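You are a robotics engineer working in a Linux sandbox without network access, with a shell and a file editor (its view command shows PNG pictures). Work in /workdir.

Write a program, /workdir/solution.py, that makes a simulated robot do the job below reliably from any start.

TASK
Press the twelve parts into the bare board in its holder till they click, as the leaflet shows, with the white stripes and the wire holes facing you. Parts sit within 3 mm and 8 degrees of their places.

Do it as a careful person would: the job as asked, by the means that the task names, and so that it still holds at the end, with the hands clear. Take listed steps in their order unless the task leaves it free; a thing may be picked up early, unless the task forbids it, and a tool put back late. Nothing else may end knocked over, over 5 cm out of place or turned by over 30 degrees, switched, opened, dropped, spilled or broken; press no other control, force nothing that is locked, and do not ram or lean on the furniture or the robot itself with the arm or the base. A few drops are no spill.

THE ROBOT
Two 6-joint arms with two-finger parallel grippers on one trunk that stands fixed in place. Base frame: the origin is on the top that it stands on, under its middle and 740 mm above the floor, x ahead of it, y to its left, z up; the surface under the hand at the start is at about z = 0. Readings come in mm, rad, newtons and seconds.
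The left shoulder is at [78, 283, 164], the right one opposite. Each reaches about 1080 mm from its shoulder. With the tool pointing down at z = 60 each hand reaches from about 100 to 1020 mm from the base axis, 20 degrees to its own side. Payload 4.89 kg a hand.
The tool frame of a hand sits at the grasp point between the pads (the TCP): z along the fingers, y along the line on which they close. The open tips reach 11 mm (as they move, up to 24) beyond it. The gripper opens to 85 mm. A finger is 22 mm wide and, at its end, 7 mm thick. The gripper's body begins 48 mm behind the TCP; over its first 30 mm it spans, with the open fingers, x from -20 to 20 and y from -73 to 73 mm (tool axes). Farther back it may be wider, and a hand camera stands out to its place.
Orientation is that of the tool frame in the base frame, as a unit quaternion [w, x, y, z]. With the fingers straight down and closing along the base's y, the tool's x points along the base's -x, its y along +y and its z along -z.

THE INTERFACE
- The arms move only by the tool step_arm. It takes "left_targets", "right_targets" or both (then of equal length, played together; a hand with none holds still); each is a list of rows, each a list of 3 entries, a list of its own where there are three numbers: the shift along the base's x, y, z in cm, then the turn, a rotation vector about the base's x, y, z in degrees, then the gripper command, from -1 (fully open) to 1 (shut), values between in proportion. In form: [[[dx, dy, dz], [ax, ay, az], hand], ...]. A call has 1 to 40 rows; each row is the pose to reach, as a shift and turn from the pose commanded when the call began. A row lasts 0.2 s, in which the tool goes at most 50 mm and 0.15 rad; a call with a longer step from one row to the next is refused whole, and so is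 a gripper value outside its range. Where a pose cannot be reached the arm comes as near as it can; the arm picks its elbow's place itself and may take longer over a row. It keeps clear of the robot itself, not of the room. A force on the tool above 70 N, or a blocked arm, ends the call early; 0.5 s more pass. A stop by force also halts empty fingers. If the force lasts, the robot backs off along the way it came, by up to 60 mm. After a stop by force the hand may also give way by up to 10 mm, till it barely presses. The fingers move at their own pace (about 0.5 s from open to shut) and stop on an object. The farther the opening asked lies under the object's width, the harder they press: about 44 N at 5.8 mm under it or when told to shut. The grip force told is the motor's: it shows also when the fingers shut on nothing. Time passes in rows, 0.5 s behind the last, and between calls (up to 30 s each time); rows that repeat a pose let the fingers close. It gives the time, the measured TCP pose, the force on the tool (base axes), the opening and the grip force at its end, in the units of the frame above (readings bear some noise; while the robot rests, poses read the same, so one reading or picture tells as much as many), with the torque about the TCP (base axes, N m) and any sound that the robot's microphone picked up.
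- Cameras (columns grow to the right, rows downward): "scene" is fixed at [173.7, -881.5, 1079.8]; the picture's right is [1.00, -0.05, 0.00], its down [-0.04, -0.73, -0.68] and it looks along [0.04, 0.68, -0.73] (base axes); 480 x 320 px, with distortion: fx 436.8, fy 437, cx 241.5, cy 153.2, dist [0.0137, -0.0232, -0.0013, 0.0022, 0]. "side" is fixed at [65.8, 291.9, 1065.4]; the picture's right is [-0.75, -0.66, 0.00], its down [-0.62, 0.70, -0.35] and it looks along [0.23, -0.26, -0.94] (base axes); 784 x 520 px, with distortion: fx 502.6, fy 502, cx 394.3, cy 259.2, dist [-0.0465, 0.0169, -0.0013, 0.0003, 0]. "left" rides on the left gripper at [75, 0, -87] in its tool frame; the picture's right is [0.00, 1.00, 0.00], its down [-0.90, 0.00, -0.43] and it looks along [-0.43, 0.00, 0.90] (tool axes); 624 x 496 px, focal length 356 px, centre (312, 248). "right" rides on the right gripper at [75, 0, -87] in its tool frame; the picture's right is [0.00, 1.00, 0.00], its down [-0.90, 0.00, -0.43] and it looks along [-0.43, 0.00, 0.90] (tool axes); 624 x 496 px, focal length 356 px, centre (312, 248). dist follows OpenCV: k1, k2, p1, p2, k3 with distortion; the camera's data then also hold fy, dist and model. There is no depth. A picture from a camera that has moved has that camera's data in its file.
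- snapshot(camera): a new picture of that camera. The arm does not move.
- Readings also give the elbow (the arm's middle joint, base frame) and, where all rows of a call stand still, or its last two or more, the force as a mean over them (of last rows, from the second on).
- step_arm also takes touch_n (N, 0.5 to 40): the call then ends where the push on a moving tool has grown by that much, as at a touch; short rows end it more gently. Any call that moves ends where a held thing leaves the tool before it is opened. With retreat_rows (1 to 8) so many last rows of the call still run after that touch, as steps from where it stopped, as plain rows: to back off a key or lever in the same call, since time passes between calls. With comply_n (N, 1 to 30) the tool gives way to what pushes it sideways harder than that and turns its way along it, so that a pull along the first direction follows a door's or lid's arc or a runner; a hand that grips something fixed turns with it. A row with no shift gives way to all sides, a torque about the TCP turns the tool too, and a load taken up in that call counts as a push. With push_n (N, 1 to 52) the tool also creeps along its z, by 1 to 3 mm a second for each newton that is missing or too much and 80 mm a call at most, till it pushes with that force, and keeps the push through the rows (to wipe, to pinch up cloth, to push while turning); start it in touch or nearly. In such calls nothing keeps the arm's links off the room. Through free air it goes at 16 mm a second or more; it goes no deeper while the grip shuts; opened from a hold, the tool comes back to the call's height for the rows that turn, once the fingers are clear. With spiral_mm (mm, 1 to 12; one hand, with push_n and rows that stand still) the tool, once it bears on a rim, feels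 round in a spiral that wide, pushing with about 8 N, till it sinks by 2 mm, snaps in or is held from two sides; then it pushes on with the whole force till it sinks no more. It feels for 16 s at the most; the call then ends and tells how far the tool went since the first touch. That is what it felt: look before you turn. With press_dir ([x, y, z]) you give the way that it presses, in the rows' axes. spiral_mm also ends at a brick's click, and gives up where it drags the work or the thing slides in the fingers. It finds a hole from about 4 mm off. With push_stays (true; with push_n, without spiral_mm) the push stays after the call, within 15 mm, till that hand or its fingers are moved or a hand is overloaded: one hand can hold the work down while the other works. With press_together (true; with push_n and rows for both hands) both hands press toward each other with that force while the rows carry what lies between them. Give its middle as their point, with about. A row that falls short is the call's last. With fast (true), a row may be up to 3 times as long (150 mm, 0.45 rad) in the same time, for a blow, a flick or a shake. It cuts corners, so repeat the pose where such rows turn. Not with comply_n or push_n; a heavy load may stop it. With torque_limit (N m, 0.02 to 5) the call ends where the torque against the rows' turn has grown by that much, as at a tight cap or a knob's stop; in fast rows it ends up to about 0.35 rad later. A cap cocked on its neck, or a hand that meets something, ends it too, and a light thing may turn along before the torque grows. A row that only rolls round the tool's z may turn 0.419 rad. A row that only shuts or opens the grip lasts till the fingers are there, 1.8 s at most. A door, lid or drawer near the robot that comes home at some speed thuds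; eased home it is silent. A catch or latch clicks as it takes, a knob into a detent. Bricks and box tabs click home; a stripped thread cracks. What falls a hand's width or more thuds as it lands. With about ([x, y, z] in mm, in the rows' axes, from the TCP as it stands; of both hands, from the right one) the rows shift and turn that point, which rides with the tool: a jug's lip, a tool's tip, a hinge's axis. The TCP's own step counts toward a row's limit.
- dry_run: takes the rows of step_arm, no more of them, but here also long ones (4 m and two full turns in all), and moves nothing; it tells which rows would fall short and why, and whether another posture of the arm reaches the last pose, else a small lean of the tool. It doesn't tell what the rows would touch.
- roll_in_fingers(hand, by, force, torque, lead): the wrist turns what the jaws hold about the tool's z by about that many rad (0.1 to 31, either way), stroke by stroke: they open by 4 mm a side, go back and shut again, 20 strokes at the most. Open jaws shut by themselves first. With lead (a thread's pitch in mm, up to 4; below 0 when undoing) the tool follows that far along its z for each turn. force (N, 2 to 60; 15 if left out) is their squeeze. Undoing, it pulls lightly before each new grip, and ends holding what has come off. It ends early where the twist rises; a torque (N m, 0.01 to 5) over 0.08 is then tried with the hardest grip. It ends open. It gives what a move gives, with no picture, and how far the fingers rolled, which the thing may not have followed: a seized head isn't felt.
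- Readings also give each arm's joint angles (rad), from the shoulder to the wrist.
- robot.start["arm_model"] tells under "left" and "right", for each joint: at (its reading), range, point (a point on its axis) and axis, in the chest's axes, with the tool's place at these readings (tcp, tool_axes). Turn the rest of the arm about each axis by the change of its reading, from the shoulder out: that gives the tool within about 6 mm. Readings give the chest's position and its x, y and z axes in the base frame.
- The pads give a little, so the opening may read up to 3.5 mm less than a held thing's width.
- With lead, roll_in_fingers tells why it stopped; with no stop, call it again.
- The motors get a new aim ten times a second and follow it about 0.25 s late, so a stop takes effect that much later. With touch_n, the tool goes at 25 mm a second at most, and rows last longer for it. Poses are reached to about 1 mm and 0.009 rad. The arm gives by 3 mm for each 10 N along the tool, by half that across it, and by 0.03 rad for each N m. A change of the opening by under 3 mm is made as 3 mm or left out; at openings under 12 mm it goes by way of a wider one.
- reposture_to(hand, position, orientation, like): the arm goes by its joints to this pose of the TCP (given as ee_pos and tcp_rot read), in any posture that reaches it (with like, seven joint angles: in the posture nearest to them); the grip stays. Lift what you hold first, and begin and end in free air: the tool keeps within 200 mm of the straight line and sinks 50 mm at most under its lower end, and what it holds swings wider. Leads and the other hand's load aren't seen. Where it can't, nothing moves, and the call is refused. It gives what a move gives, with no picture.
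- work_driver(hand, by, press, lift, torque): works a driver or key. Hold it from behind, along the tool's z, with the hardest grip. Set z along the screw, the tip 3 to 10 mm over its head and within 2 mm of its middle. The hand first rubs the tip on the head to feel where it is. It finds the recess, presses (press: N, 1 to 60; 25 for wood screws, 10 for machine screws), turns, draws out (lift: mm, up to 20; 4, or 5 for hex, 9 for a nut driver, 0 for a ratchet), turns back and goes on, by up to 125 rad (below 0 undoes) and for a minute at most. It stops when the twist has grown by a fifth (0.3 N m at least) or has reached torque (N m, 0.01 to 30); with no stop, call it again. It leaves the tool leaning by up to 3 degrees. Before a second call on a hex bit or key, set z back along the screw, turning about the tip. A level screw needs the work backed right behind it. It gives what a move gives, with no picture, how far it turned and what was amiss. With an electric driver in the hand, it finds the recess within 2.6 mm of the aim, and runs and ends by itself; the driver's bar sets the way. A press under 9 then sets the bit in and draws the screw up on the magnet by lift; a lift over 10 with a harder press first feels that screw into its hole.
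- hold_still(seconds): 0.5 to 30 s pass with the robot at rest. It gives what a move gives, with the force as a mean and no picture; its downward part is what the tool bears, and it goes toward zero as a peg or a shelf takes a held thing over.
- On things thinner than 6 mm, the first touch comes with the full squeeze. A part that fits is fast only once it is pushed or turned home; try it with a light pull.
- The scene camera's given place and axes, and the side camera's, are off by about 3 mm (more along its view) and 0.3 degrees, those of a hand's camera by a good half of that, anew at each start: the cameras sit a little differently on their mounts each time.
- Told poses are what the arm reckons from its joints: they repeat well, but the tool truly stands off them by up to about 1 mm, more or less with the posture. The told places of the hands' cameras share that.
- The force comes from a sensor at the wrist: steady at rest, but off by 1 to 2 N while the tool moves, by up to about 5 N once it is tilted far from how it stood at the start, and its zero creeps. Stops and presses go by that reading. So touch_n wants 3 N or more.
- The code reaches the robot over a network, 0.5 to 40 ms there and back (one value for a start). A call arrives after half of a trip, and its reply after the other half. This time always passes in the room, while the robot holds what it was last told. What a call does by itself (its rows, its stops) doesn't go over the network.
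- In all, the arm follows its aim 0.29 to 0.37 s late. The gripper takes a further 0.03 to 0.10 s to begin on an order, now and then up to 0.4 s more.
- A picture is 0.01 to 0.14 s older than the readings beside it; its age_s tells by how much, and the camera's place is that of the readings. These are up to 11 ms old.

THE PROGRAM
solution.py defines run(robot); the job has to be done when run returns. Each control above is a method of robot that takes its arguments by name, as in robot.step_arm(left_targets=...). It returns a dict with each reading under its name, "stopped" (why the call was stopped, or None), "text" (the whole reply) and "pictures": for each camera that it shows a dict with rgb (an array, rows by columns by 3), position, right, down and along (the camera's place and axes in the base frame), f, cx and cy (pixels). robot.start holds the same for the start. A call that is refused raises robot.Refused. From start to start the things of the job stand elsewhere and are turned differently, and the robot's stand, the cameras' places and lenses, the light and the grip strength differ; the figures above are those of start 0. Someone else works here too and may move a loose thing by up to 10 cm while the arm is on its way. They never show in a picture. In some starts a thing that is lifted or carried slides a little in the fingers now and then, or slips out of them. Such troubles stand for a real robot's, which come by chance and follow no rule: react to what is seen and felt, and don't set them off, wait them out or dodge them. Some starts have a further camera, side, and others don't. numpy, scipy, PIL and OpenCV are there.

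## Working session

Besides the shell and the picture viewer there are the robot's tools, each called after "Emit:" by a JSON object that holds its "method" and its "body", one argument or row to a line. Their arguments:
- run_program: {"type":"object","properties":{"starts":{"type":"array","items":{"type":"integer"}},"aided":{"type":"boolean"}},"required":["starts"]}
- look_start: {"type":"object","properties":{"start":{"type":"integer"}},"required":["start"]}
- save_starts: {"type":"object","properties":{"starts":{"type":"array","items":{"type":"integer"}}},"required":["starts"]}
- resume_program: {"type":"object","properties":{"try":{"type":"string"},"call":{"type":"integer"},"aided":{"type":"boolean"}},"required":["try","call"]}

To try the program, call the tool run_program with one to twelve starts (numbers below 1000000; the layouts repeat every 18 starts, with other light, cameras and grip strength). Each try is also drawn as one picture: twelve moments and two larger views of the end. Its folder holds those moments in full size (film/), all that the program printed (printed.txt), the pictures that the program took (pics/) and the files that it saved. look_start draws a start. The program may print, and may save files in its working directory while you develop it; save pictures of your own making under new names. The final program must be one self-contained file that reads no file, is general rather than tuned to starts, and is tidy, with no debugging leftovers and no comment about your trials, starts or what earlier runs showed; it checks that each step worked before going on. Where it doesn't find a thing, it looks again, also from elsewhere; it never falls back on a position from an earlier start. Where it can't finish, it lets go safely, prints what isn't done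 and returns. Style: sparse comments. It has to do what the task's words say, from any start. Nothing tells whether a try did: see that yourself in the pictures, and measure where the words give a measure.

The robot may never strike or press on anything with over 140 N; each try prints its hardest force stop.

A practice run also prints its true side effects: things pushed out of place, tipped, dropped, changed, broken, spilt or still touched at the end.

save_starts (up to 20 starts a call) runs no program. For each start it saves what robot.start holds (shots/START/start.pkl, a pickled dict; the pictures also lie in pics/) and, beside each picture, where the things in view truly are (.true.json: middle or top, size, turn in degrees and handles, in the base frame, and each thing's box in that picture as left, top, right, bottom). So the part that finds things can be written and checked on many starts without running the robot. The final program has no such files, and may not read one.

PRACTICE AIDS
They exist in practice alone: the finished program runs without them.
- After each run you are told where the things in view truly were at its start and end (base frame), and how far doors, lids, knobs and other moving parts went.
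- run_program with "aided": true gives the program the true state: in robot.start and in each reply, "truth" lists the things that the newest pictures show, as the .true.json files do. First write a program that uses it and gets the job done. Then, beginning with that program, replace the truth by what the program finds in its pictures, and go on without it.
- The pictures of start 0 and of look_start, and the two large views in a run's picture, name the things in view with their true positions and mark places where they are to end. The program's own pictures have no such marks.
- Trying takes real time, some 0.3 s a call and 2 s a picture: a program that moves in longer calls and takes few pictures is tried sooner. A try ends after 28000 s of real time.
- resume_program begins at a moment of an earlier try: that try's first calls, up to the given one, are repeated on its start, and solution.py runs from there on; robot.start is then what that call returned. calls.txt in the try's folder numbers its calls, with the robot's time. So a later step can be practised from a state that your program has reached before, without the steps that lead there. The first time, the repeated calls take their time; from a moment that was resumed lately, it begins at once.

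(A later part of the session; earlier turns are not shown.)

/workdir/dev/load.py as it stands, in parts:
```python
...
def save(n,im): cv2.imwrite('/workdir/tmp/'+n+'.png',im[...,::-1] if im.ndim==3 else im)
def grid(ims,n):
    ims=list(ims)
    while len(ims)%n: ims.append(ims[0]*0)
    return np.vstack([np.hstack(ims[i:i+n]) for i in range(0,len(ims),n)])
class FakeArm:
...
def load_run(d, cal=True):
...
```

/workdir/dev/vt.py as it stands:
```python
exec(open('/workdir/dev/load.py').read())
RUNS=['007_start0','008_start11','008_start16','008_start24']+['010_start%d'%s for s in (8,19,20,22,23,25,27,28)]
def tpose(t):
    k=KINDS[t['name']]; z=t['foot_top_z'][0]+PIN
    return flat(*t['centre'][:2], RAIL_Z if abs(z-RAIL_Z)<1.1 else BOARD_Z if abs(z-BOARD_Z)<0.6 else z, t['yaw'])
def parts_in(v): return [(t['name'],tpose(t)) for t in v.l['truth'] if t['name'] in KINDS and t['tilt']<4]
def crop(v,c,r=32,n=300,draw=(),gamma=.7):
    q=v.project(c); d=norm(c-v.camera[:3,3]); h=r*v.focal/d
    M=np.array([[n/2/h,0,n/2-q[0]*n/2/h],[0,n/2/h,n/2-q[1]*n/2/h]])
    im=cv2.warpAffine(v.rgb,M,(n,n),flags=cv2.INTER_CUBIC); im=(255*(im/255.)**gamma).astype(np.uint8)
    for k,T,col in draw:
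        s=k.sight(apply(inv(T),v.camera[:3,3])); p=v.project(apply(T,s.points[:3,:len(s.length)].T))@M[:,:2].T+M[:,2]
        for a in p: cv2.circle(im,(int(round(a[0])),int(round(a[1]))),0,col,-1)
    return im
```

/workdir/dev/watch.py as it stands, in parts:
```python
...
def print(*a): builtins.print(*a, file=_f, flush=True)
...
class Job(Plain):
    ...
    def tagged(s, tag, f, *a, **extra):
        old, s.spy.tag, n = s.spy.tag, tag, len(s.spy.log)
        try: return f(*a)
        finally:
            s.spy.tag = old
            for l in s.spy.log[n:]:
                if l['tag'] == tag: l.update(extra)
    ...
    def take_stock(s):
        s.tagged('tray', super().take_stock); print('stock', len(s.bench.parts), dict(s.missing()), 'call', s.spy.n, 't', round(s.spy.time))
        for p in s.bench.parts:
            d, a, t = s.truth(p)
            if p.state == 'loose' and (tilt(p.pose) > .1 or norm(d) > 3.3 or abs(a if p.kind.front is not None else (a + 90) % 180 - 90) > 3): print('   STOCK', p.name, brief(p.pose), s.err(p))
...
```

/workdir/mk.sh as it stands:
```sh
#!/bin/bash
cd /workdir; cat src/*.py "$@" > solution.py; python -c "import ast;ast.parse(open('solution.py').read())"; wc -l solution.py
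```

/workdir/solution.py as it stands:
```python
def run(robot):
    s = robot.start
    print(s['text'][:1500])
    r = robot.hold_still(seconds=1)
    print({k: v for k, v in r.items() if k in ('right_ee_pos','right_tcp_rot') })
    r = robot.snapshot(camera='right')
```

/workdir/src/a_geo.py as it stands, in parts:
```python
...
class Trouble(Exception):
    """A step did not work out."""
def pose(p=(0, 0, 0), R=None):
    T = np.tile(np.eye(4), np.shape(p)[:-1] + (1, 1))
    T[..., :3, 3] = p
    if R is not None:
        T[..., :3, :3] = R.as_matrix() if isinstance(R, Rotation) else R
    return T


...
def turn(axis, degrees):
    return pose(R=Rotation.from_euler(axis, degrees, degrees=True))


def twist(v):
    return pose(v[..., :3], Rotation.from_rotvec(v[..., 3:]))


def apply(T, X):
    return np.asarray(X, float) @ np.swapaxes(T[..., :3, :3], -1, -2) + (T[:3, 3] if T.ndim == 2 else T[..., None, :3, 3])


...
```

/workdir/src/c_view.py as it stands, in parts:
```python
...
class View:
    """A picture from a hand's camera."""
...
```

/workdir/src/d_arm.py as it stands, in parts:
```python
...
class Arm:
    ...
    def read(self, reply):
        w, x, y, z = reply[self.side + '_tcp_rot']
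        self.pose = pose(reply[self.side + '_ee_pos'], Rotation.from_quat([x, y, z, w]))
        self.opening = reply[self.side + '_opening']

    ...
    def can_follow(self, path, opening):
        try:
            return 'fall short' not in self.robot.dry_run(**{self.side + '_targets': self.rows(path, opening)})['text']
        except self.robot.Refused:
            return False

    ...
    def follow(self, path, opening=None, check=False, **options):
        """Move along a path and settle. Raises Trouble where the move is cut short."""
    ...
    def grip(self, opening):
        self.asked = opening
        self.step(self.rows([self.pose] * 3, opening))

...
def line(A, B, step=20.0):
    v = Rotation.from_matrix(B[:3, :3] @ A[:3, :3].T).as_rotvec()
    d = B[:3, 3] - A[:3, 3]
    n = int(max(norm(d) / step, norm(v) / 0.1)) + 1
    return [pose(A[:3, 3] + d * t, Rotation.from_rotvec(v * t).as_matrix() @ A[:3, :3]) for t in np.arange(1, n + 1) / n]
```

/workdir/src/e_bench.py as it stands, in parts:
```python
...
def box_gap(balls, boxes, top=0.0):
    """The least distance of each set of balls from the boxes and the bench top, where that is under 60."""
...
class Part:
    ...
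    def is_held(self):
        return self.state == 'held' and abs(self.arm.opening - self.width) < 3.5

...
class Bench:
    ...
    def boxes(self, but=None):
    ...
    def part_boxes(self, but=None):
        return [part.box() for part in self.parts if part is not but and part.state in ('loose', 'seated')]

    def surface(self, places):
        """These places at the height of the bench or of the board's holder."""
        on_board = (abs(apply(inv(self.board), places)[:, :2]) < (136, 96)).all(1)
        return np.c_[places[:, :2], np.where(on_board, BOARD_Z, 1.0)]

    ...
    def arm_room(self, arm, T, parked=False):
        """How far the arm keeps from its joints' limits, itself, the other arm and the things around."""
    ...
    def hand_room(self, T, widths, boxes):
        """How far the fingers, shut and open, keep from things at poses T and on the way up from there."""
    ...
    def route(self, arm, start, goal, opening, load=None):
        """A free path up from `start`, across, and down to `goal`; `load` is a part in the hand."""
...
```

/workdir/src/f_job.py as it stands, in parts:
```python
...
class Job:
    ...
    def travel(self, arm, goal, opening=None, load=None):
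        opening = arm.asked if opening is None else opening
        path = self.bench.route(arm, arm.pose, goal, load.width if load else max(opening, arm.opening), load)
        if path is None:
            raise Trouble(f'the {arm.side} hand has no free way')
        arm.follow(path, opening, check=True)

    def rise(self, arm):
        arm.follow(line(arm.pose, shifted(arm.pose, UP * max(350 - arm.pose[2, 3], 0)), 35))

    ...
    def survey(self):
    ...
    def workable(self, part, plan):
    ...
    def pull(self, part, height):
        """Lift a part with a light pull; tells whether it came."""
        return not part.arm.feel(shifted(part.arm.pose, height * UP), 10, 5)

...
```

Emit:
{"method": "resume_program", "body": {
  "try": "014_start33",
  "call": 161
}}

```text
start 33: the program ran to its end; ended at 319 s after 2 calls; force stops 0; side effects: supply bulk is still touched; picture: runs/015_start33/film.png
truly, at the start (base frame, mm): black capacitor middle [305.0, 421.0, 31.0], turned -95.0 degrees; black capacitor middle [360.0, -387.0, 31.0], turned 176.0 degrees; yellow transformer middle [294.0, 286.0, 27.0], turned -5.0 degrees; heat sink middle [370.0, -251.0, 28.0], turned -94.0 degrees; copper choke middle [218.0, 292.0, 26.0], turned -95.0 degrees; red film capacitor middle [294.0, -245.0, 19.0], turned -4.0 degrees; brown capacitor middle [223.0, 360.0, 23.0], turned -5.0 degrees; brown capacitor middle [365.0, -319.0, 23.0], turned -94.0 degrees; blue relay middle [299.0, 354.0, 21.0], turned -95.0 degrees; blue relay middle [284.0, -381.0, 21.0], turned -94.0 degrees; orange terminal block middle [229.0, 428.0, 20.0], turned -95.0 degrees; grey terminal block middle [289.0, -313.0, 20.0], turned -94.0 degrees; leaflet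 middle [577.0, -57.0, 133.0], turned -81.0 degrees; left parts tray middle [261.0, 357.0, 6.0], turned -95.0 degrees; right parts tray middle [327.0, -316.0, 6.0], turned -94.0 degrees
truly, at the end (base frame, mm): black capacitor middle [331.0, 113.0, 43.0], turned -91.0 degrees; black capacitor middle [359.0, 111.0, 76.0], turned -90.0 degrees; yellow transformer middle [294.0, 286.0, 27.0], turned -5.0 degrees; heat sink middle [370.0, -251.0, 28.0], turned -94.0 degrees; copper choke middle [218.0, 292.0, 26.0], turned -95.0 degrees; red film capacitor middle [294.0, -245.0, 19.0], turned -4.0 degrees; brown capacitor middle [223.0, 360.0, 23.0], turned -5.0 degrees; brown capacitor middle [365.0, -319.0, 23.0], turned -94.0 degrees; blue relay middle [299.0, 354.0, 21.0], turned -95.0 degrees; blue relay middle [284.0, -381.0, 21.0], turned -94.0 degrees; orange terminal block middle [229.0, 428.0, 20.0], turned -95.0 degrees; grey terminal block middle [289.0, -313.0, 20.0], turned -94.0 degrees; leaflet middle [577.0, -57.0, 133.0], turned -81.0 degrees; left parts tray middle [261.0, 357.0, 6.0], turned -95.0 degrees; right parts tray middle [327.0, -316.0, 6.0], turned -94.0 degrees
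time_s: 317.1
left_ee_pos: [389.4, 420.3, 340.5]
left_tcp_rot: [-0.001, -0.003, 1.0, 0.002]
left_wrist_force: [-0.1, -0.3, 0.1]
left_mean force: [-0.03, -0.23, 0.24]
left_wrist_torque: [0.04, -0.02, 0.0]
left_opening: 85.2
left_finger_force: 0.0
left_joint angles: [-0.417, -0.459, 0.0, 1.934, 1.475, 1.574, -0.412]
left_elbow: [-109.1, 337.0, 545.2]
right_ee_pos: [359.2, 110.7, 104.2]
right_tcp_rot: [-0.001, 0.13, 0.991, 0.007]
right_wrist_force: [-0.9, -0.4, 20.2]
right_mean force: [-1.1, 0.05, 19.68]
right_wrist_torque: [0.09, 0.25, 0.01]
right_opening: 26.9
right_finger_force: 38.8
right_joint angles: [0.833, 0.391, 0.0, 1.752, 2.152, 1.562, 1.094]
right_elbow: [164.1, -296.0, 557.0]
right joints allow a turn about the tool's z of: [1.92, -4.014]
chest position: [0.1, -0.1, 164.1]
chest axes: [[1.0, 0.0, 0.0002], [0.0, 1.0, 0.0001], [-0.0002, -0.0001, 1.0]]
{'right_ee_pos': [359.3, 110.6, 104.2], 'right_tcp_rot': [0.0, 0.13, 0.991, 0.007]}
```

```bash
cd /workdir; cat > dev/collect.py <<'EOF'
def _run(spy):
    job = Job(spy); bench = job.bench; rng = job.rng; job.survey(); job.take_stock(); case = [0]
    def spot(part):
        for _ in range(300):
            r = rng.random()
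            if r < .55: p = apply(bench.trays[rng.integers(len(bench.trays))], [rng.uniform(-115, 115), rng.uniform(-85, 85), 0]); p[2] = 12
            elif r < .8: p = apply(bench.board, [rng.uniform(-120, 120), rng.uniform(-80, 70), 0])
            else: p = np.array([rng.uniform(170, 420), bench.board[1, 3] + rng.uniform(-450, 450), 0])
            if box_gap(np.r_[p[:2], p[2] + 25, 0][None, None], bench.part_boxes(but=part))[0] > 24 and box_gap(np.r_[p[:2], 100, 0][None, None], bench.boxes())[0] > 45: return bench.surface(p[None])[0] + 11 * UP * (r < .55)
    def drop(part):
        arm = part.arm; job.pull(part, 10)
        for _ in range(60):
            p = spot(part); now = arm.pose @ inv(part.grasp)
            R = (turn('z', rng.uniform(-80, 80)) @ twist(np.r_[0, 0, 0, rng.normal(size=2) * .2, 0]) @ now)[:3, :3]
            T = pose(p + UP * rng.uniform(42, 65), R) @ pose(-part.kind.middle); G = T @ part.grasp
            if bench.arm_room(arm, G[None])[0] > 10 and bench.hand_room(G[None], np.array([part.width]), bench.boxes(but=part))[0] > 5:
                path = bench.route(arm, arm.pose, G, part.width, part)
                if path and arm.can_follow(path[::len(path) // 20 + 1] + [G], 0): break
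        else: raise Trouble('no spot')
        arm.follow(path); arm.grip(part.width + 14); job.rise(arm); part.state = 'lost'
        hint = bench.surface(p[None])[0]; case[0] += 1
        job.tagged('tile', job.look_round, hint + 10 * UP, 270, (0, 110, -110), 15, name=part.name, case=case[0], hint=hint)
        others = [q.middle for q in bench.parts if q is not part]
        t = [t for l in spy.log[-3:] for t in l['truth'] if t['name'] == part.name and min(norm(t['centre'] - o) for o in others) > 9]
        if not t: print('gone', part.name); return None
        t = t[-1]; c = np.array(t['centre']); known = [(q.name, q.pose, q.state) for q in bench.parts if q is not part]
        print('case', case[0], t, 'hint', hint)
        part.pose = pose(c) @ turn('z', t['yaw']) @ turn('x', t['tilt']) @ pose((0, 0, -(part.kind.size[2] - PIN) / 2)); part.state = 'loose'
        extra = dict(name=part.name, case=case[0], hint=hint, true=t, known=known, trays=bench.trays)
        job.tagged('close', job.look_round, c + rng.normal(size=3) * 3, 185, **extra)
        a = (t['yaw'] + 45) % 90 - 45
        job.tagged('side', job.look_round, c, 170, a + np.array([90, 0, -90, -180]), 50, **extra)
        return t
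    names = [n for n, _, _ in SITES]; order = [names[i] for i in (4, 6, 0, 1, 7, 10, 11, 2, 3, 5, 8)]
    order = order[:3] + list(rng.permutation(order[3:]))
    for name, x, y in [SITES[i] for i in (2, 5)] if rng.random() < .5 else []:
        job.fit(name, x, y); order.remove(name)
    fresh = list(bench.parts)
    for name in order:
        part = [p for p in fresh if p.name == name and p.state == 'loose'][0]; fresh.remove(part)
        for again in range(3 if 'black' in name else 2 if 'brown' in name else 1):
            try:
                plans = [p for p in bench.plans(part, part.pose, [part.pose]) if job.workable(part, p)][:1] if False else None
                plan = next((p for p in bench.plans(part, part.pose, [part.pose])[:4] if job.workable(part, p)), None)
                if plan is None: print('no plan', name); break
                arm = part.arm
                if again:
                    take = part.pose @ part.grasp; job.travel(arm, take @ BACK, part.width + SLACK); arm.follow(line(arm.pose, take, 12), touch_n=9); arm.grip(0); part.state = 'held'
                    if not part.is_held(): raise Trouble('missed')
                else: job.take(part)
                t = drop(part)
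                if t is None or abs(t['tilt'] - 90) > 6: break
            except Trouble as e:
                print('trouble', e); part.arm.grip(part.width + 12); job.rise(part.arm); part.state = 'lost'; break
EOF
sed -i 's/^DROP = .*/DROP = 0.0/' dev/watch.py; ./mk.sh dev/aid.py dev/watch.py dev/collect.py
```

```text
1489 solution.py
```

Emit:
{"method": "run_program", "body": {
  "starts": [34,36,37,39,41],
  "aided": true
}}

```text
start 34: the program crashed; ended at 865 s after 442 calls; force stops 1, the hardest at 77 N; side effects: none; picture: runs/016_start34/film.png
truly, at the start (base frame, mm): black capacitor middle [277.0, 481.0, 31.0], turned -77.0 degrees; black capacitor middle [253.0, -313.0, 31.0], turned -172.0 degrees; yellow transformer middle [306.0, 348.0, 27.0], turned 13.0 degrees; heat sink middle [234.0, -178.0, 28.0], turned -82.0 degrees; copper choke middle [232.0, 332.0, 26.0], turned -77.0 degrees; red film capacitor middle [159.0, -188.0, 19.0], turned 8.0 degrees; brown capacitor middle [217.0, 398.0, 23.0], turned 13.0 degrees; brown capacitor middle [244.0, -245.0, 23.0], turned -82.0 degrees; blue relay middle [292.0, 415.0, 21.0], turned -77.0 degrees; blue relay middle [177.0, -323.0, 21.0], turned -82.0 degrees; orange terminal block middle [203.0, 465.0, 20.0], turned -77.0 degrees; grey terminal block middle [168.0, -255.0, 20.0], turned -82.0 degrees; leaflet middle [501.0, 80.0, 133.0], turned -96.0 degrees; left parts tray middle [255.0, 406.0, 6.0], turned -77.0 degrees
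truly, at the end (base frame, mm): black capacitor middle [394.0, -268.0, 14.0], turned 7.0 degrees; black capacitor middle [253.0, -312.0, 31.0], turned -172.0 degrees; yellow transformer middle [256.0, 62.0, 46.0], turned -90.0 degrees; heat sink middle [234.0, -178.0, 28.0], turned -82.0 degrees; copper choke middle [200.0, 28.0, 39.0], turned -145.0 degrees; red film capacitor middle [206.0, 100.0, 40.0], turned -89.0 degrees; brown capacitor middle [180.0, -128.0, 16.0], turned 36.0 degrees; brown capacitor middle [244.0, -245.0, 23.0], turned -82.0 degrees; blue relay middle [292.0, 415.0, 21.0], turned -77.0 degrees; blue relay middle [177.0, -323.0, 21.0], turned -82.0 degrees; orange terminal block middle [203.0, 465.0, 20.0], turned -77.0 degrees; grey terminal block middle [168.0, -255.0, 20.0], turned -82.0 degrees; right parts tray middle [206.0, -250.0, 6.0], turned -82.0 degrees; leaflet middle [501.0, 80.0, 133.0], turned -96.0 degrees
Traceback (most recent call last):
  File "solution.py", line 1486, in _run
    t = drop(part)
  File "solution.py", line 1455, in drop
    arm.follow(path); arm.grip(part.width + 14); job.rise(arm); part.state = 'lost'
                                                 ~~~~~~~~^^^^^
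  File "solution.py", line 1006, in rise
    arm.follow(line(arm.pose, shifted(arm.pose, UP * max(350 - arm.pose[2, 3], 0)), 35))
    ~~~~~~~~~~^^^^^^^^^^^^^^^^^^^^^^^^^^^^^^^^^^^^^^^^^^^^^^^^^^^^^^^^^^^^^^^^^^^^^^^^^^
  File "solution.py", line 718, in follow
    raise Trouble(f"the {self.side} hand {reply['stopped']}")
<run_path>.Trouble: the left hand stopped in row 10 (right hand): the force on the tool passed its limit at 77 N (the readings are from after the stop) (hand on the other arm); the commanded pose is now the measured one

During handling of the above exception, another exception occurred:

Traceback (most recent call last):
  File "solution.py", line 1433, in run
    try: _run(spy); print('END', spy.time, 'cpu', time.process_time())
         ~~~~^^^^^
  File "solution.py", line 1489, in _run
    print('trouble', e); part.arm.grip(part.width + 12); job.rise(part.arm); part.state = 'lost'; break
                                                         ~~~~~~~~^^^^^^^^^^
  File "solution.py", line 1006, in rise
    arm.follow(line(arm.pose, shifted(arm.pose, UP * max(350 - arm.pose[2, 3], 0)), 35))
    ~~~~~~~~~~^^^^^^^^^^^^^^^^^^^^^^^^^^^^^^^^^^^^^^^^^^^^^^^^^^^^^^^^^^^^^^^^^^^^^^^^^^
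  File "solution.py", line 720, in follow
    raise Trouble(f'the {self.side} hand did not reach its pose')
<run_path>.Trouble: the left hand did not reach its pose

start 36: the program ran to its end; ended at 910 s after 518 calls; force stops 0; side effects: none; picture: runs/016_start36/film.png
truly, at the start (base frame, mm): black capacitor middle [261.0, 409.0, 31.0], turned -83.0 degrees; black capacitor middle [346.0, -366.0, 31.0], turned 171.0 degrees; yellow transformer middle [277.0, 274.0, 27.0], turned 7.0 degrees; heat sink middle [368.0, -232.0, 28.0], turned -99.0 degrees; copper choke middle [202.0, 265.0, 26.0], turned -83.0 degrees; red film capacitor middle [293.0, -220.0, 19.0], turned -9.0 degrees; brown capacitor middle [194.0, 332.0, 23.0], turned 7.0 degrees; brown capacitor middle [357.0, -299.0, 23.0], turned -99.0 degrees; blue relay middle [269.0, 342.0, 21.0], turned -83.0 degrees; blue relay middle [271.0, -354.0, 21.0], turned -99.0 degrees; orange terminal block middle [185.0, 400.0, 20.0], turned -83.0 degrees; grey terminal block middle [282.0, -287.0, 20.0], turned -99.0 degrees; leaflet middle [563.0, 30.0, 133.0], turned -99.0 degrees; left parts tray middle [231.0, 337.0, 6.0], turned -83.0 degrees; right parts tray middle [319.0, -293.0, 6.0], turned -99.0 degrees
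truly, at the end (base frame, mm): black capacitor middle [248.0, 463.0, 19.0], turned 52.0 degrees; black capacitor middle [353.0, -334.0, 21.0], turned 179.0 degrees; yellow transformer middle [356.0, 12.0, 46.0], turned -90.0 degrees; heat sink middle [339.0, -236.0, 17.0], turned -94.0 degrees; copper choke middle [299.0, 18.0, 46.0], turned -39.0 degrees; red film capacitor middle [306.0, 50.0, 38.0], turned 90.0 degrees; brown capacitor middle [249.0, 312.0, 13.0], turned 126.0 degrees; brown capacitor middle [365.0, -272.0, 13.0], turned 159.0 degrees; blue relay middle [271.0, 343.0, 21.0], turned -78.0 degrees; blue relay middle [163.0, -97.0, 8.0], turned -96.0 degrees; orange terminal block middle [283.0, 318.0, 14.0], turned 91.0 degrees; grey terminal block middle [199.0, 183.0, 10.0], turned 87.0 degrees; left parts tray middle [231.0, 337.0, 6.0], turned -83.0 degrees; right parts tray middle [319.0, -293.0, 6.0], turned -99.0 degrees; leaflet middle [563.0, 30.0, 133.0], turned -99.0 degrees

start 37: the program ran to its end; ended at 1245 s after 705 calls; force stops 0; side effects: none; picture: runs/016_start37/film.png
truly, at the start (base frame, mm): black capacitor middle [204.0, 300.0, 31.0], turned -72.0 degrees; black capacitor middle [280.0, -449.0, 31.0], turned 169.0 degrees; yellow transformer middle [245.0, 171.0, 27.0], turned 18.0 degrees; heat sink middle [307.0, -316.0, 28.0], turned -101.0 degrees; copper choke middle [173.0, 148.0, 26.0], turned -72.0 degrees; red film capacitor middle [233.0, -301.0, 19.0], turned -11.0 degrees; brown capacitor middle [152.0, 212.0, 23.0], turned 18.0 degrees; brown capacitor middle [294.0, -383.0, 23.0], turned -101.0 degrees; blue relay middle [225.0, 235.0, 21.0], turned -72.0 degrees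; blue relay middle [206.0, -434.0, 21.0], turned -101.0 degrees; orange terminal block middle [132.0, 277.0, 20.0], turned -72.0 degrees; grey terminal block middle [219.0, -368.0, 20.0], turned -101.0 degrees; leaflet middle [574.0, -151.0, 133.0], turned -83.0 degrees; right parts tray middle [257.0, -375.0, 6.0], turned -101.0 degrees
truly, at the end (base frame, mm): black capacitor middle [364.0, 344.0, 20.0], turned -105.0 degrees; black capacitor middle [437.0, 6.0, 14.0], turned 7.0 degrees; yellow transformer middle [356.0, -88.0, 46.0], turned -90.0 degrees; heat sink middle [171.0, -42.0, 10.0], turned -101.0 degrees; copper choke middle [229.0, 200.0, 13.0], turned -134.0 degrees; red film capacitor middle [306.0, -50.0, 38.0], turned 90.0 degrees; brown capacitor middle [218.0, 169.0, 13.0], turned -115.0 degrees; brown capacitor middle [375.0, -51.0, 39.0], turned -81.0 degrees; blue relay middle [297.0, 252.0, 8.0], turned 107.0 degrees; orange terminal block middle [185.0, 384.0, 7.0], turned -176.0 degrees; grey terminal block middle [338.0, -240.0, 10.0], turned 175.0 degrees; leaflet middle [574.0, -151.0, 133.0], turned -83.0 degrees; left parts tray middle [189.0, 224.0, 6.0], turned -72.0 degrees; right parts tray middle [257.0, -375.0, 6.0], turned -101.0 degrees

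start 39: the program ran to its end; ended at 1379 s after 796 calls; force stops 0; side effects: supply bulk on the floor; picture: runs/016_start39/film.png
truly, at the start (base frame, mm): black capacitor middle [320.0, 428.0, 31.0], turned -73.0 degrees; black capacitor middle [333.0, -336.0, 31.0], turned -155.0 degrees; yellow transformer middle [359.0, 298.0, 27.0], turned 17.0 degrees; heat sink middle [275.0, -213.0, 28.0], turned -65.0 degrees; copper choke middle [286.0, 276.0, 26.0], turned -73.0 degrees; red film capacitor middle [207.0, -245.0, 19.0], turned 25.0 degrees; brown capacitor middle [266.0, 341.0, 23.0], turned 17.0 degrees; brown capacitor middle [304.0, -274.0, 23.0], turned -65.0 degrees; blue relay middle [339.0, 363.0, 21.0], turned -73.0 degrees; blue relay middle [264.0, -368.0, 21.0], turned -65.0 degrees; orange terminal block middle [247.0, 407.0, 20.0], turned -73.0 degrees; grey terminal block middle [235.0, -307.0, 20.0], turned -65.0 degrees; leaflet middle [554.0, 8.0, 133.0], turned -83.0 degrees; left parts tray middle [303.0, 352.0, 6.0], turned -73.0 degrees; right parts tray middle [270.0, -291.0, 6.0], turned -65.0 degrees
truly, at the end (base frame, mm): black capacitor middle [207.0, 452.0, 20.0], turned -52.0 degrees; black capacitor middle [395.0, -343.0, -726.0], turned -113.0 degrees; yellow transformer middle [430.0, 92.0, 22.0], turned -85.0 degrees; heat sink middle [371.0, -135.0, 20.0], turned 4.0 degrees; copper choke middle [159.0, -40.0, 9.0], turned 119.0 degrees; red film capacitor middle [388.0, 200.0, 14.0], turned -98.0 degrees; brown capacitor middle [317.0, -78.0, 39.0], turned 11.0 degrees; brown capacitor middle [336.0, 62.0, 39.0], turned -163.0 degrees; blue relay middle [225.0, 197.0, 8.0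], turned 131.0 degrees; blue relay middle [264.0, -368.0, 21.0], turned -65.0 degrees; orange terminal block middle [322.0, 322.0, 11.0], turned 2.0 degrees; grey terminal block middle [268.0, 129.0, 38.0], turned 176.0 degrees; left parts tray middle [303.0, 352.0, 6.0], turned -73.0 degrees; leaflet middle [555.0, 8.0, 133.0], turned -83.0 degrees; right parts tray middle [270.0, -291.0, 6.0], turned -65.0 degrees

start 41: the program crashed; ended at 940 s after 541 calls; force stops 1, the hardest at 71 N; side effects: none; picture: runs/016_start41/film.png
truly, at the start (base frame, mm): black capacitor middle [355.0, 395.0, 31.0], turned -75.0 degrees; black capacitor middle [245.0, -378.0, 31.0], turned 164.0 degrees; yellow transformer middle [389.0, 264.0, 27.0], turned 15.0 degrees; heat sink middle [283.0, -248.0, 28.0], turned -106.0 degrees; copper choke middle [315.0, 244.0, 26.0], turned -75.0 degrees; red film capacitor middle [211.0, -226.0, 19.0], turned -16.0 degrees; brown capacitor middle [298.0, 310.0, 23.0], turned 15.0 degrees; brown capacitor middle [264.0, -313.0, 23.0], turned -106.0 degrees; blue relay middle [372.0, 329.0, 21.0], turned -75.0 degrees; blue relay middle [172.0, -357.0, 21.0], turned -106.0 degrees; orange terminal block middle [281.0, 376.0, 20.0], turned -75.0 degrees; grey terminal block middle [191.0, -292.0, 20.0], turned -106.0 degrees; leaflet middle [599.0, -3.0, 133.0], turned -89.0 degrees; left parts tray middle [335.0, 320.0, 6.0], turned -75.0 degrees
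truly, at the end (base frame, mm): black capacitor middle [312.0, -43.0, 54.0], turned -106.0 degrees; black capacitor middle [237.0, -232.0, 18.0], turned -13.0 degrees; yellow transformer middle [389.0, 264.0, 27.0], turned 15.0 degrees; heat sink middle [313.0, -355.0, 15.0], turned -128.0 degrees; copper choke middle [236.0, -178.0, 19.0], turned -103.0 degrees; red film capacitor middle [487.0, -52.0, 7.0], turned 163.0 degrees; brown capacitor middle [190.0, 208.0, 9.0], turned 9.0 degrees; brown capacitor middle [264.0, -313.0, 23.0], turned -106.0 degrees; blue relay middle [257.0, 212.0, 14.0], turned 67.0 degrees; blue relay middle [172.0, -357.0, 21.0], turned -106.0 degrees; orange terminal block middle [233.0, 211.0, 10.0], turned 152.0 degrees; grey terminal block middle [419.0, 444.0, 7.0], turned 14.0 degrees; left parts tray middle [335.0, 320.0, 6.0], turned -75.0 degrees
Traceback (most recent call last):
  File "solution.py", line 1486, in _run
    t = drop(part)
  File "solution.py", line 1455, in drop
    arm.follow(path); arm.grip(part.width + 14); job.rise(arm); part.state = 'lost'
                                                 ~~~~~~~~^^^^^
  File "solution.py", line 1006, in rise
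    arm.follow(line(arm.pose, shifted(arm.pose, UP * max(350 - arm.pose[2, 3], 0)), 35))
    ~~~~~~~~~~^^^^^^^^^^^^^^^^^^^^^^^^^^^^^^^^^^^^^^^^^^^^^^^^^^^^^^^^^^^^^^^^^^^^^^^^^^
  File "solution.py", line 718, in follow
    raise Trouble(f"the {self.side} hand {reply['stopped']}")
<run_path>.Trouble: the right hand stopped in row 7 (right hand): the force on the tool passed its limit at 71 N (the readings are from after the stop) (hand on the other arm); the commanded pose is now the measured one

During handling of the above exception, another exception occurred:

Traceback (most recent call last):
  File "solution.py", line 1433, in run
    try: _run(spy); print('END', spy.time, 'cpu', time.process_time())
         ~~~~^^^^^
  File "solution.py", line 1489, in _run
    print('trouble', e); part.arm.grip(part.width + 12); job.rise(part.arm); part.state = 'lost'; break
                                                         ~~~~~~~~^^^^^^^^^^
  File "solution.py", line 1006, in rise
    arm.follow(line(arm.pose, shifted(arm.pose, UP * max(350 - arm.pose[2, 3], 0)), 35))
    ~~~~~~~~~~^^^^^^^^^^^^^^^^^^^^^^^^^^^^^^^^^^^^^^^^^^^^^^^^^^^^^^^^^^^^^^^^^^^^^^^^^^
  File "solution.py", line 720, in follow
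    raise Trouble(f'the {self.side} hand did not reach its pose')
<run_path>.Trouble: the right hand did not reach its pose
```

```bash
cd /workdir; grep -A8 "== red" runs/016_start34/dev.txt | cut -c1-220; grep -h "!!\|trouble\|no plan\|gone" runs/016_*/dev.txt | cut -c1-200 | sed 's/!! [0-9]* [0-9]*//' | sort | uniq -c | sort -rn | head -20; grep -c "^case" runs/016_*/dev.txt
```

```text
== red film capacitor right w 13 lean 10>10 cost 2.4  call 95 t 178 cpu 0
   pre s 0.69 d [-0.1 -0.4  0. ] a 0.5 err [-0.4  0.2 -0.1] yaw 0.5 tilt -0.0 open 13.3
   !! 103 195 ['stopped in row 25 (right hand): the held thing left the tool; the commanded pose is now the measured one']
the right hand stopped in row 25 (right hand): the held thing left the tool; the commanded pose is now the measured one
trays ['[205 -251 0] yaw 98 tilt 0', '[254 410 0] yaw 103 tilt 0'] leaflet [503 80 0] yaw -96 tilt 0
   hunt red film capacitor [[206.0, 100.0, 57.0]]
     tile ['0.58 [187.  42.  37.]', '0.58 [187.  42.  37.]', '0.52 [182.  42.  37.]']
     close 0.56 [195 43 36] yaw -92 tilt 89 views 3
stock 12 {} call 163 t 310
--
== red film capacitor right w 27 lean 1>0 cost 9.1 DETOUR [426 -256 7] yaw -135 tilt 90 call 164 t 310 cpu 1
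   pre s 0.62 d [ 0.2 -0.1  0.1] a 3.3 err [-0.1 -0.2  0.3] yaw -0.6 tilt 3.8 open 26.8
   hover s 0.60 d [-1.8  1.5 -4.3] a 0.0 err [-0.3  0.3  0.8] yaw 0.1 tilt 2.3
   !! 178 342 ["stopped in row 7 (right hand): the force on the tool changed by as much as was asked; the commanded pose now lies on the row's line, as far along as the tool got"]
== red film capacitor left w 27 lean 40>50 cost 44.8  call 183 t 350 cpu 0
   pre s 0.76 d [ 1.2 -2.5 -1.9] a 1.5 err [-2.3  2.   2.1] yaw 0.3 tilt 1.5 open 26.8
   hover s 0.55 d [-1.7 -1.1  4.1] a 0.2 err [-0.5  0.7  2.7] yaw 0.1 tilt 0.9
   hover s 0.55 d [-1.   0.2  2.8] a 0.3 err [0.2 0.6 2. ] yaw 0.3 tilt -1.3
   hover s 0.54 d [-0.7 -0.1  1.7] a 0.1 err [-0.5  0.2  0.7] yaw 0.4 tilt -1.3
   hover s 0.57 d [-0.7 -0.6  2.1] a 0.1 err [-0.1  1.7  0. ] yaw -0.1 tilt -1.3
   !! 218 458 ["stopped in row 3 (left hand): the force on the tool changed by as much as was asked; the commanded pose now lies on the row's line, as far along as the tool got"]
   press NOSNAP 23 [ 2.2 -0.8  7. ]
   seat True s 0.56 d [-0.   0.2  0. ] a 1.5 err [-0.2  0.5  1.9] yaw 1.1 tilt 0.0
      2 no plan black capacitor
      2     print('trouble', e); part.arm.grip(part.width + 12); job.rise(part.arm); part.state = 'lost'; break
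      1 trouble the right hand stopped in row 7 (right hand): the force on the tool passed its limit at 71 N (the readings are from after the stop) (hand on the other arm); the commanded pose is now the measu
      1 trouble the left hand stopped in row 10 (right hand): the force on the tool passed its limit at 77 N (the readings are from after the stop) (hand on the other arm); the commanded pose is now the measu
      1 trouble the brown capacitor is not where it was
      1 no plan brown capacitor
      1     ['stopped in row 25 (right hand): the held thing left the tool; the commanded pose is now the measured one']
      1     ['stopped in row 10 (right hand): the force on the tool passed its limit at 77 N (the readings are from after the stop) (hand on the other arm); the commanded pose is now the measured on
      1     ['right hand out of reach, approached as far as the arm can: row 6 (row 6: joint 3 at its end (1 is at the shoulder); short by 11.0 mm and 0.0 rad)', 'stopped in row 7 (right hand): the 
      1     ['right hand out of reach, approached as far as the arm can: row 1 (row 1: joint 3 at its end (1 is at the shoulder); short by 19.0 mm and 0.0 rad)']
      1     ['heard: thud, thud']
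      1     ["stopped in row 7 (right hand): the force on the tool changed by as much as was asked; the commanded pose now lies on the row's line, as far along as the tool got"]
      1     ["stopped in row 3 (left hand): the force on the tool changed by as much as was asked; the commanded pose now lies on the row's line, as far along as the tool got"]
runs/016_start34/dev.txt:4
runs/016_start36/dev.txt:8
runs/016_start37/dev.txt:12
runs/016_start39/dev.txt:15
runs/016_start41/dev.txt:9
```

```bash
cd /workdir; cat > dev/cases.py <<'EOF'
exec(open('/workdir/dev/vt.py').read())
import os
def build(dirs):
    out=[]
    for d in dirs:
        V=load_run(d); by={}
        for v in V:
            if 'case' in v.l: by.setdefault(v.l['case'],[]).append(v)
        for c,vs in by.items():
            l=vs[-1].l
            if 'true' not in l: continue
            out.append(dict(run=d,case=c,name=l['name'],true=l['true'],hint=l['hint'],known=l['known'],trays=l['trays'],board=vs[0].board,
              views=[dict(tag=v.tag,pic={k:x for k,x in v.l['pic'].items()},read=v.l['read'],hand=v.l['hand'],mount=v.arm.mount,white=v.arm.white) for v in vs]))
    return out
def mkview(l):
    p=dict(l['pic']); p['rgb']=cv2.imdecode(p['png'],1)
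    a=FakeArm(l['hand'],l['read'],l['mount']); a.white=l['white']
    v=View(p,a,False); v.tag=l['tag']; return v
def views_of(c,*tags): return [mkview(l) for l in c['views'] if l['tag'] in tags]
CF='/workdir/tmp/cases.pkl'
if not os.path.exists(CF): pickle.dump(build(sorted(os.path.basename(os.path.dirname(f)) for f in glob.glob('/workdir/runs/*/dev.txt') if 'case 1 ' in open(f).read())),open(CF,'wb'))
CASES=pickle.load(open(CF,'rb'))
EOF
cat > tmp/v.py <<'EOF'
exec(open('/workdir/dev/cases.py').read())
print(Counter(c['name'] for c in CASES))
ims=[]
for i,c in enumerate(CASES):
    if 'black' in c['name']:
        t=c['true']; print(i,t['centre'],t['yaw'],t['tilt'],t['foot_top_z'],len(c['views']))
        V=views_of(c,'close')[:2]+views_of(c,'side'); r=[crop(v,np.array(t['centre']),40,210) for v in V]
        ims+=r+[r[0]*0]*(6-len(r))
save('a',grid(ims[:36],6)); save('b',grid(ims[36:],6))
EOF
python tmp/v.py
```

```text
Counter({'brown capacitor': 12, 'black capacitor': 12, 'copper choke': 5, 'blue relay': 4, 'heat sink': 4, 'orange terminal block': 4, 'grey terminal block': 3, 'red film capacitor': 2, 'yellow transformer': 1})
2 [267.0, 337.0, 18.0] -29.0 90 [-2.0, 37.0] 10
3 [334.0, 247.0, 14.0] -6.0 90 [-5.0, 33.0] 10
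6 [353.0, -334.0, 21.0] 179.0 80 [0.0, 42.0] 10
8 [247.0, 464.0, 19.0] 71.0 104 [0.0, 38.0] 10
15 [364.0, 344.0, 20.0] -105.0 0 [-4.0, 45.0] 10
22 [241.0, -386.0, 18.0] -12.0 90 [2.0, 33.0] 10
23 [437.0, 6.0, 14.0] 7.0 90 [-4.0, 31.0] 10
27 [207.0, 452.0, 20.0] -52.0 0 [-4.0, 45.0] 10
32 [339.0, 120.0, 43.0] -108.0 90 [25.0, 62.0] 10
33 [322.0, 305.0, 18.0] -171.0 90 [3.0, 32.0] 10
41 [312.0, -43.0, 54.0] -106.0 19 [26.0, 81.0] 10
44 [237.0, -232.0, 18.0] -13.0 90 [0.0, 35.0] 10
```

View /workdir/tmp/a.png

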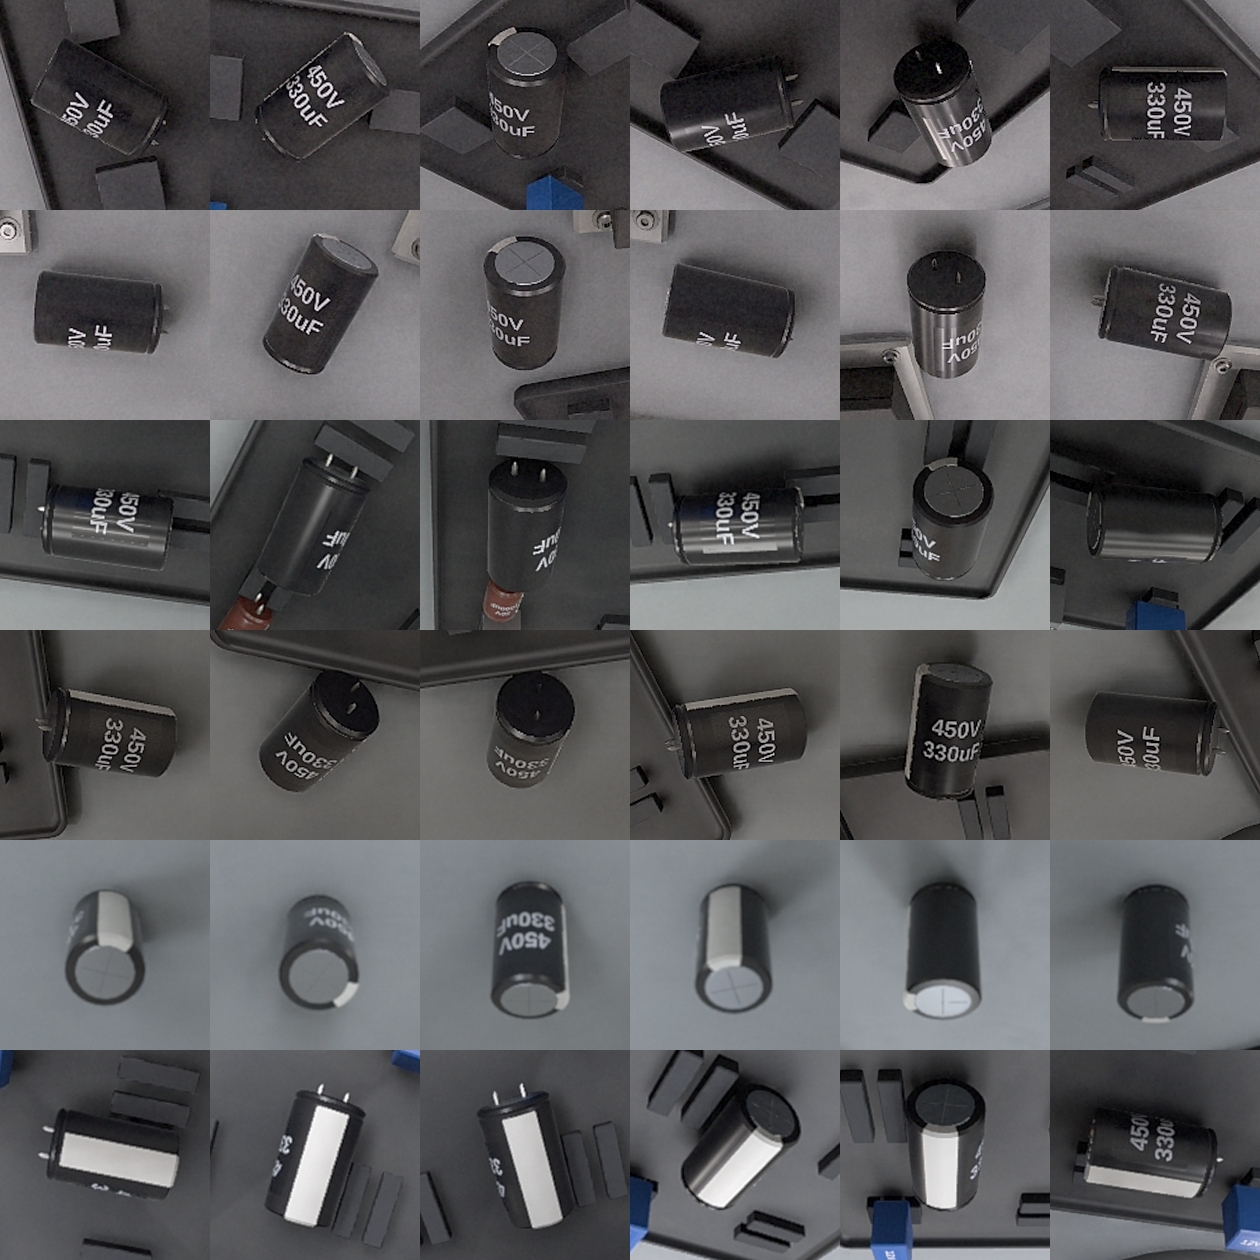

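```bash
cd /workdir; cat > tmp/v.py <<'EOF'
exec(open('/workdir/dev/cases.py').read())
for i,c in enumerate(CASES):
    t=c['true']; p=np.array(t['centre'])
    where='board' if (abs(apply(inv(c['board']),p)[:2])<(136,96)).all() else 'tray' if any((abs(apply(inv(T),p)[:2])<(105,75)).all() for T in c['trays']) else 'bench'
    print(i,c['name'][:6],where,p[2],'yaw',t['yaw'],'tilt',t['tilt'],t['foot_top_z'],'off %.0f'%norm((p-c['hint'])[:2]),end=' | ' if i%2==0 else '\n')
EOF
python tmp/v.py
```

```text
0 copper board 39.0 yaw -145.0 tilt 94 [28.0, 50.0] off 46 | 1 brown  bench 16.0 yaw 36.0 tilt 180 [0.0, 33.0] off 44
2 black  tray 18.0 yaw -29.0 tilt 90 [-2.0, 37.0] off 35 | 3 black  bench 14.0 yaw -6.0 tilt 90 [-5.0, 33.0] off 15
4 copper board 46.0 yaw -39.0 tilt 90 [30.0, 62.0] off 98 | 5 brown  tray 13.0 yaw 126.0 tilt 90 [3.0, 23.0] off 19
6 black  tray 21.0 yaw 179.0 tilt 80 [0.0, 42.0] off 62 | 7 blue r bench 8.0 yaw -96.0 tilt 90 [0.0, 16.0] off 34
8 black  bench 19.0 yaw 71.0 tilt 104 [0.0, 38.0] off 42 | 9 heat s tray 17.0 yaw -94.0 tilt 78 [3.0, 32.0] off 179
10 grey t bench 10.0 yaw 87.0 tilt 89 [0.0, 21.0] off 88 | 11 orange tray 14.0 yaw 91.0 tilt 90 [4.0, 24.0] off 25
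12 copper tray 13.0 yaw -134.0 tilt 94 [2.0, 24.0] off 45 | 13 brown  board 39.0 yaw 127.0 tilt 90 [27.0, 51.0] off 14
14 brown  tray 13.0 yaw -115.0 tilt 90 [1.0, 25.0] off 37 | 15 black  bench 20.0 yaw -105.0 tilt 0 [-4.0, 45.0] off 12
16 grey t bench 10.0 yaw 175.0 tilt 71 [-2.0, 21.0] off 71 | 17 brown  bench 9.0 yaw -34.0 tilt 90 [-3.0, 22.0] off 24
18 brown  board 39.0 yaw -81.0 tilt 91 [28.0, 50.0] off 46 | 19 blue r bench 8.0 yaw 107.0 tilt 90 [0.0, 16.0] off 81
20 orange bench 7.0 yaw -176.0 tilt 90 [0.0, 14.0] off 77 | 21 heat s bench 10.0 yaw -101.0 tilt 90 [0.0, 20.0] off 41
22 black  tray 18.0 yaw -12.0 tilt 90 [2.0, 33.0] off 112 | 23 black  bench 14.0 yaw 7.0 tilt 90 [-4.0, 31.0] off 64
24 copper bench 9.0 yaw 119.0 tilt 94 [-2.0, 20.0] off 159 | 25 brown  board 39.0 yaw 58.0 tilt 91 [28.0, 50.0] off 20
26 brown  board 39.0 yaw 11.0 tilt 90 [28.0, 50.0] off 47 | 27 black  bench 20.0 yaw -52.0 tilt 0 [-4.0, 45.0] off 18
28 blue r bench 8.0 yaw 131.0 tilt 90 [0.0, 16.0] off 56 | 29 grey t board 38.0 yaw 176.0 tilt 90 [30.0, 47.0] off 53
30 brown  bench 9.0 yaw -130.0 tilt 90 [-3.0, 21.0] off 24 | 31 brown  board 39.0 yaw -163.0 tilt 90 [29.0, 49.0] off 47
32 black  board 43.0 yaw -108.0 tilt 90 [25.0, 62.0] off 15 | 33 black  tray 18.0 yaw -171.0 tilt 90 [3.0, 32.0] off 41
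34 heat s bench 20.0 yaw 4.0 tilt 34 [-4.0, 43.0] off 21 | 35 orange tray 11.0 yaw 2.0 tilt 90 [4.0, 18.0] off 29
36 yellow bench 22.0 yaw -85.0 tilt 164 [-2.0, 46.0] off 65 | 37 red fi bench 14.0 yaw -98.0 tilt 90 [0.0, 27.0] off 23
38 copper bench 19.0 yaw -103.0 tilt 79 [-1.0, 38.0] off 169 | 39 brown  board 39.0 yaw 62.0 tilt 91 [27.0, 51.0] off 160
40 brown  bench 9.0 yaw 9.0 tilt 90 [-4.0, 22.0] off 107 | 41 black  board 54.0 yaw -106.0 tilt 19 [26.0, 81.0] off 8
42 orange bench 10.0 yaw 152.0 tilt 90 [0.0, 20.0] off 49 | 43 heat s bench 15.0 yaw -128.0 tilt 78 [-1.0, 31.0] off 37
44 black  tray 18.0 yaw -13.0 tilt 90 [0.0, 35.0] off 43 | 45 red fi bench 7.0 yaw 163.0 tilt 90 [0.0, 13.0] off 152
46 blue r bench 14.0 yaw 67.0 tilt 180 [0.0, 29.0] off 67 | 
```

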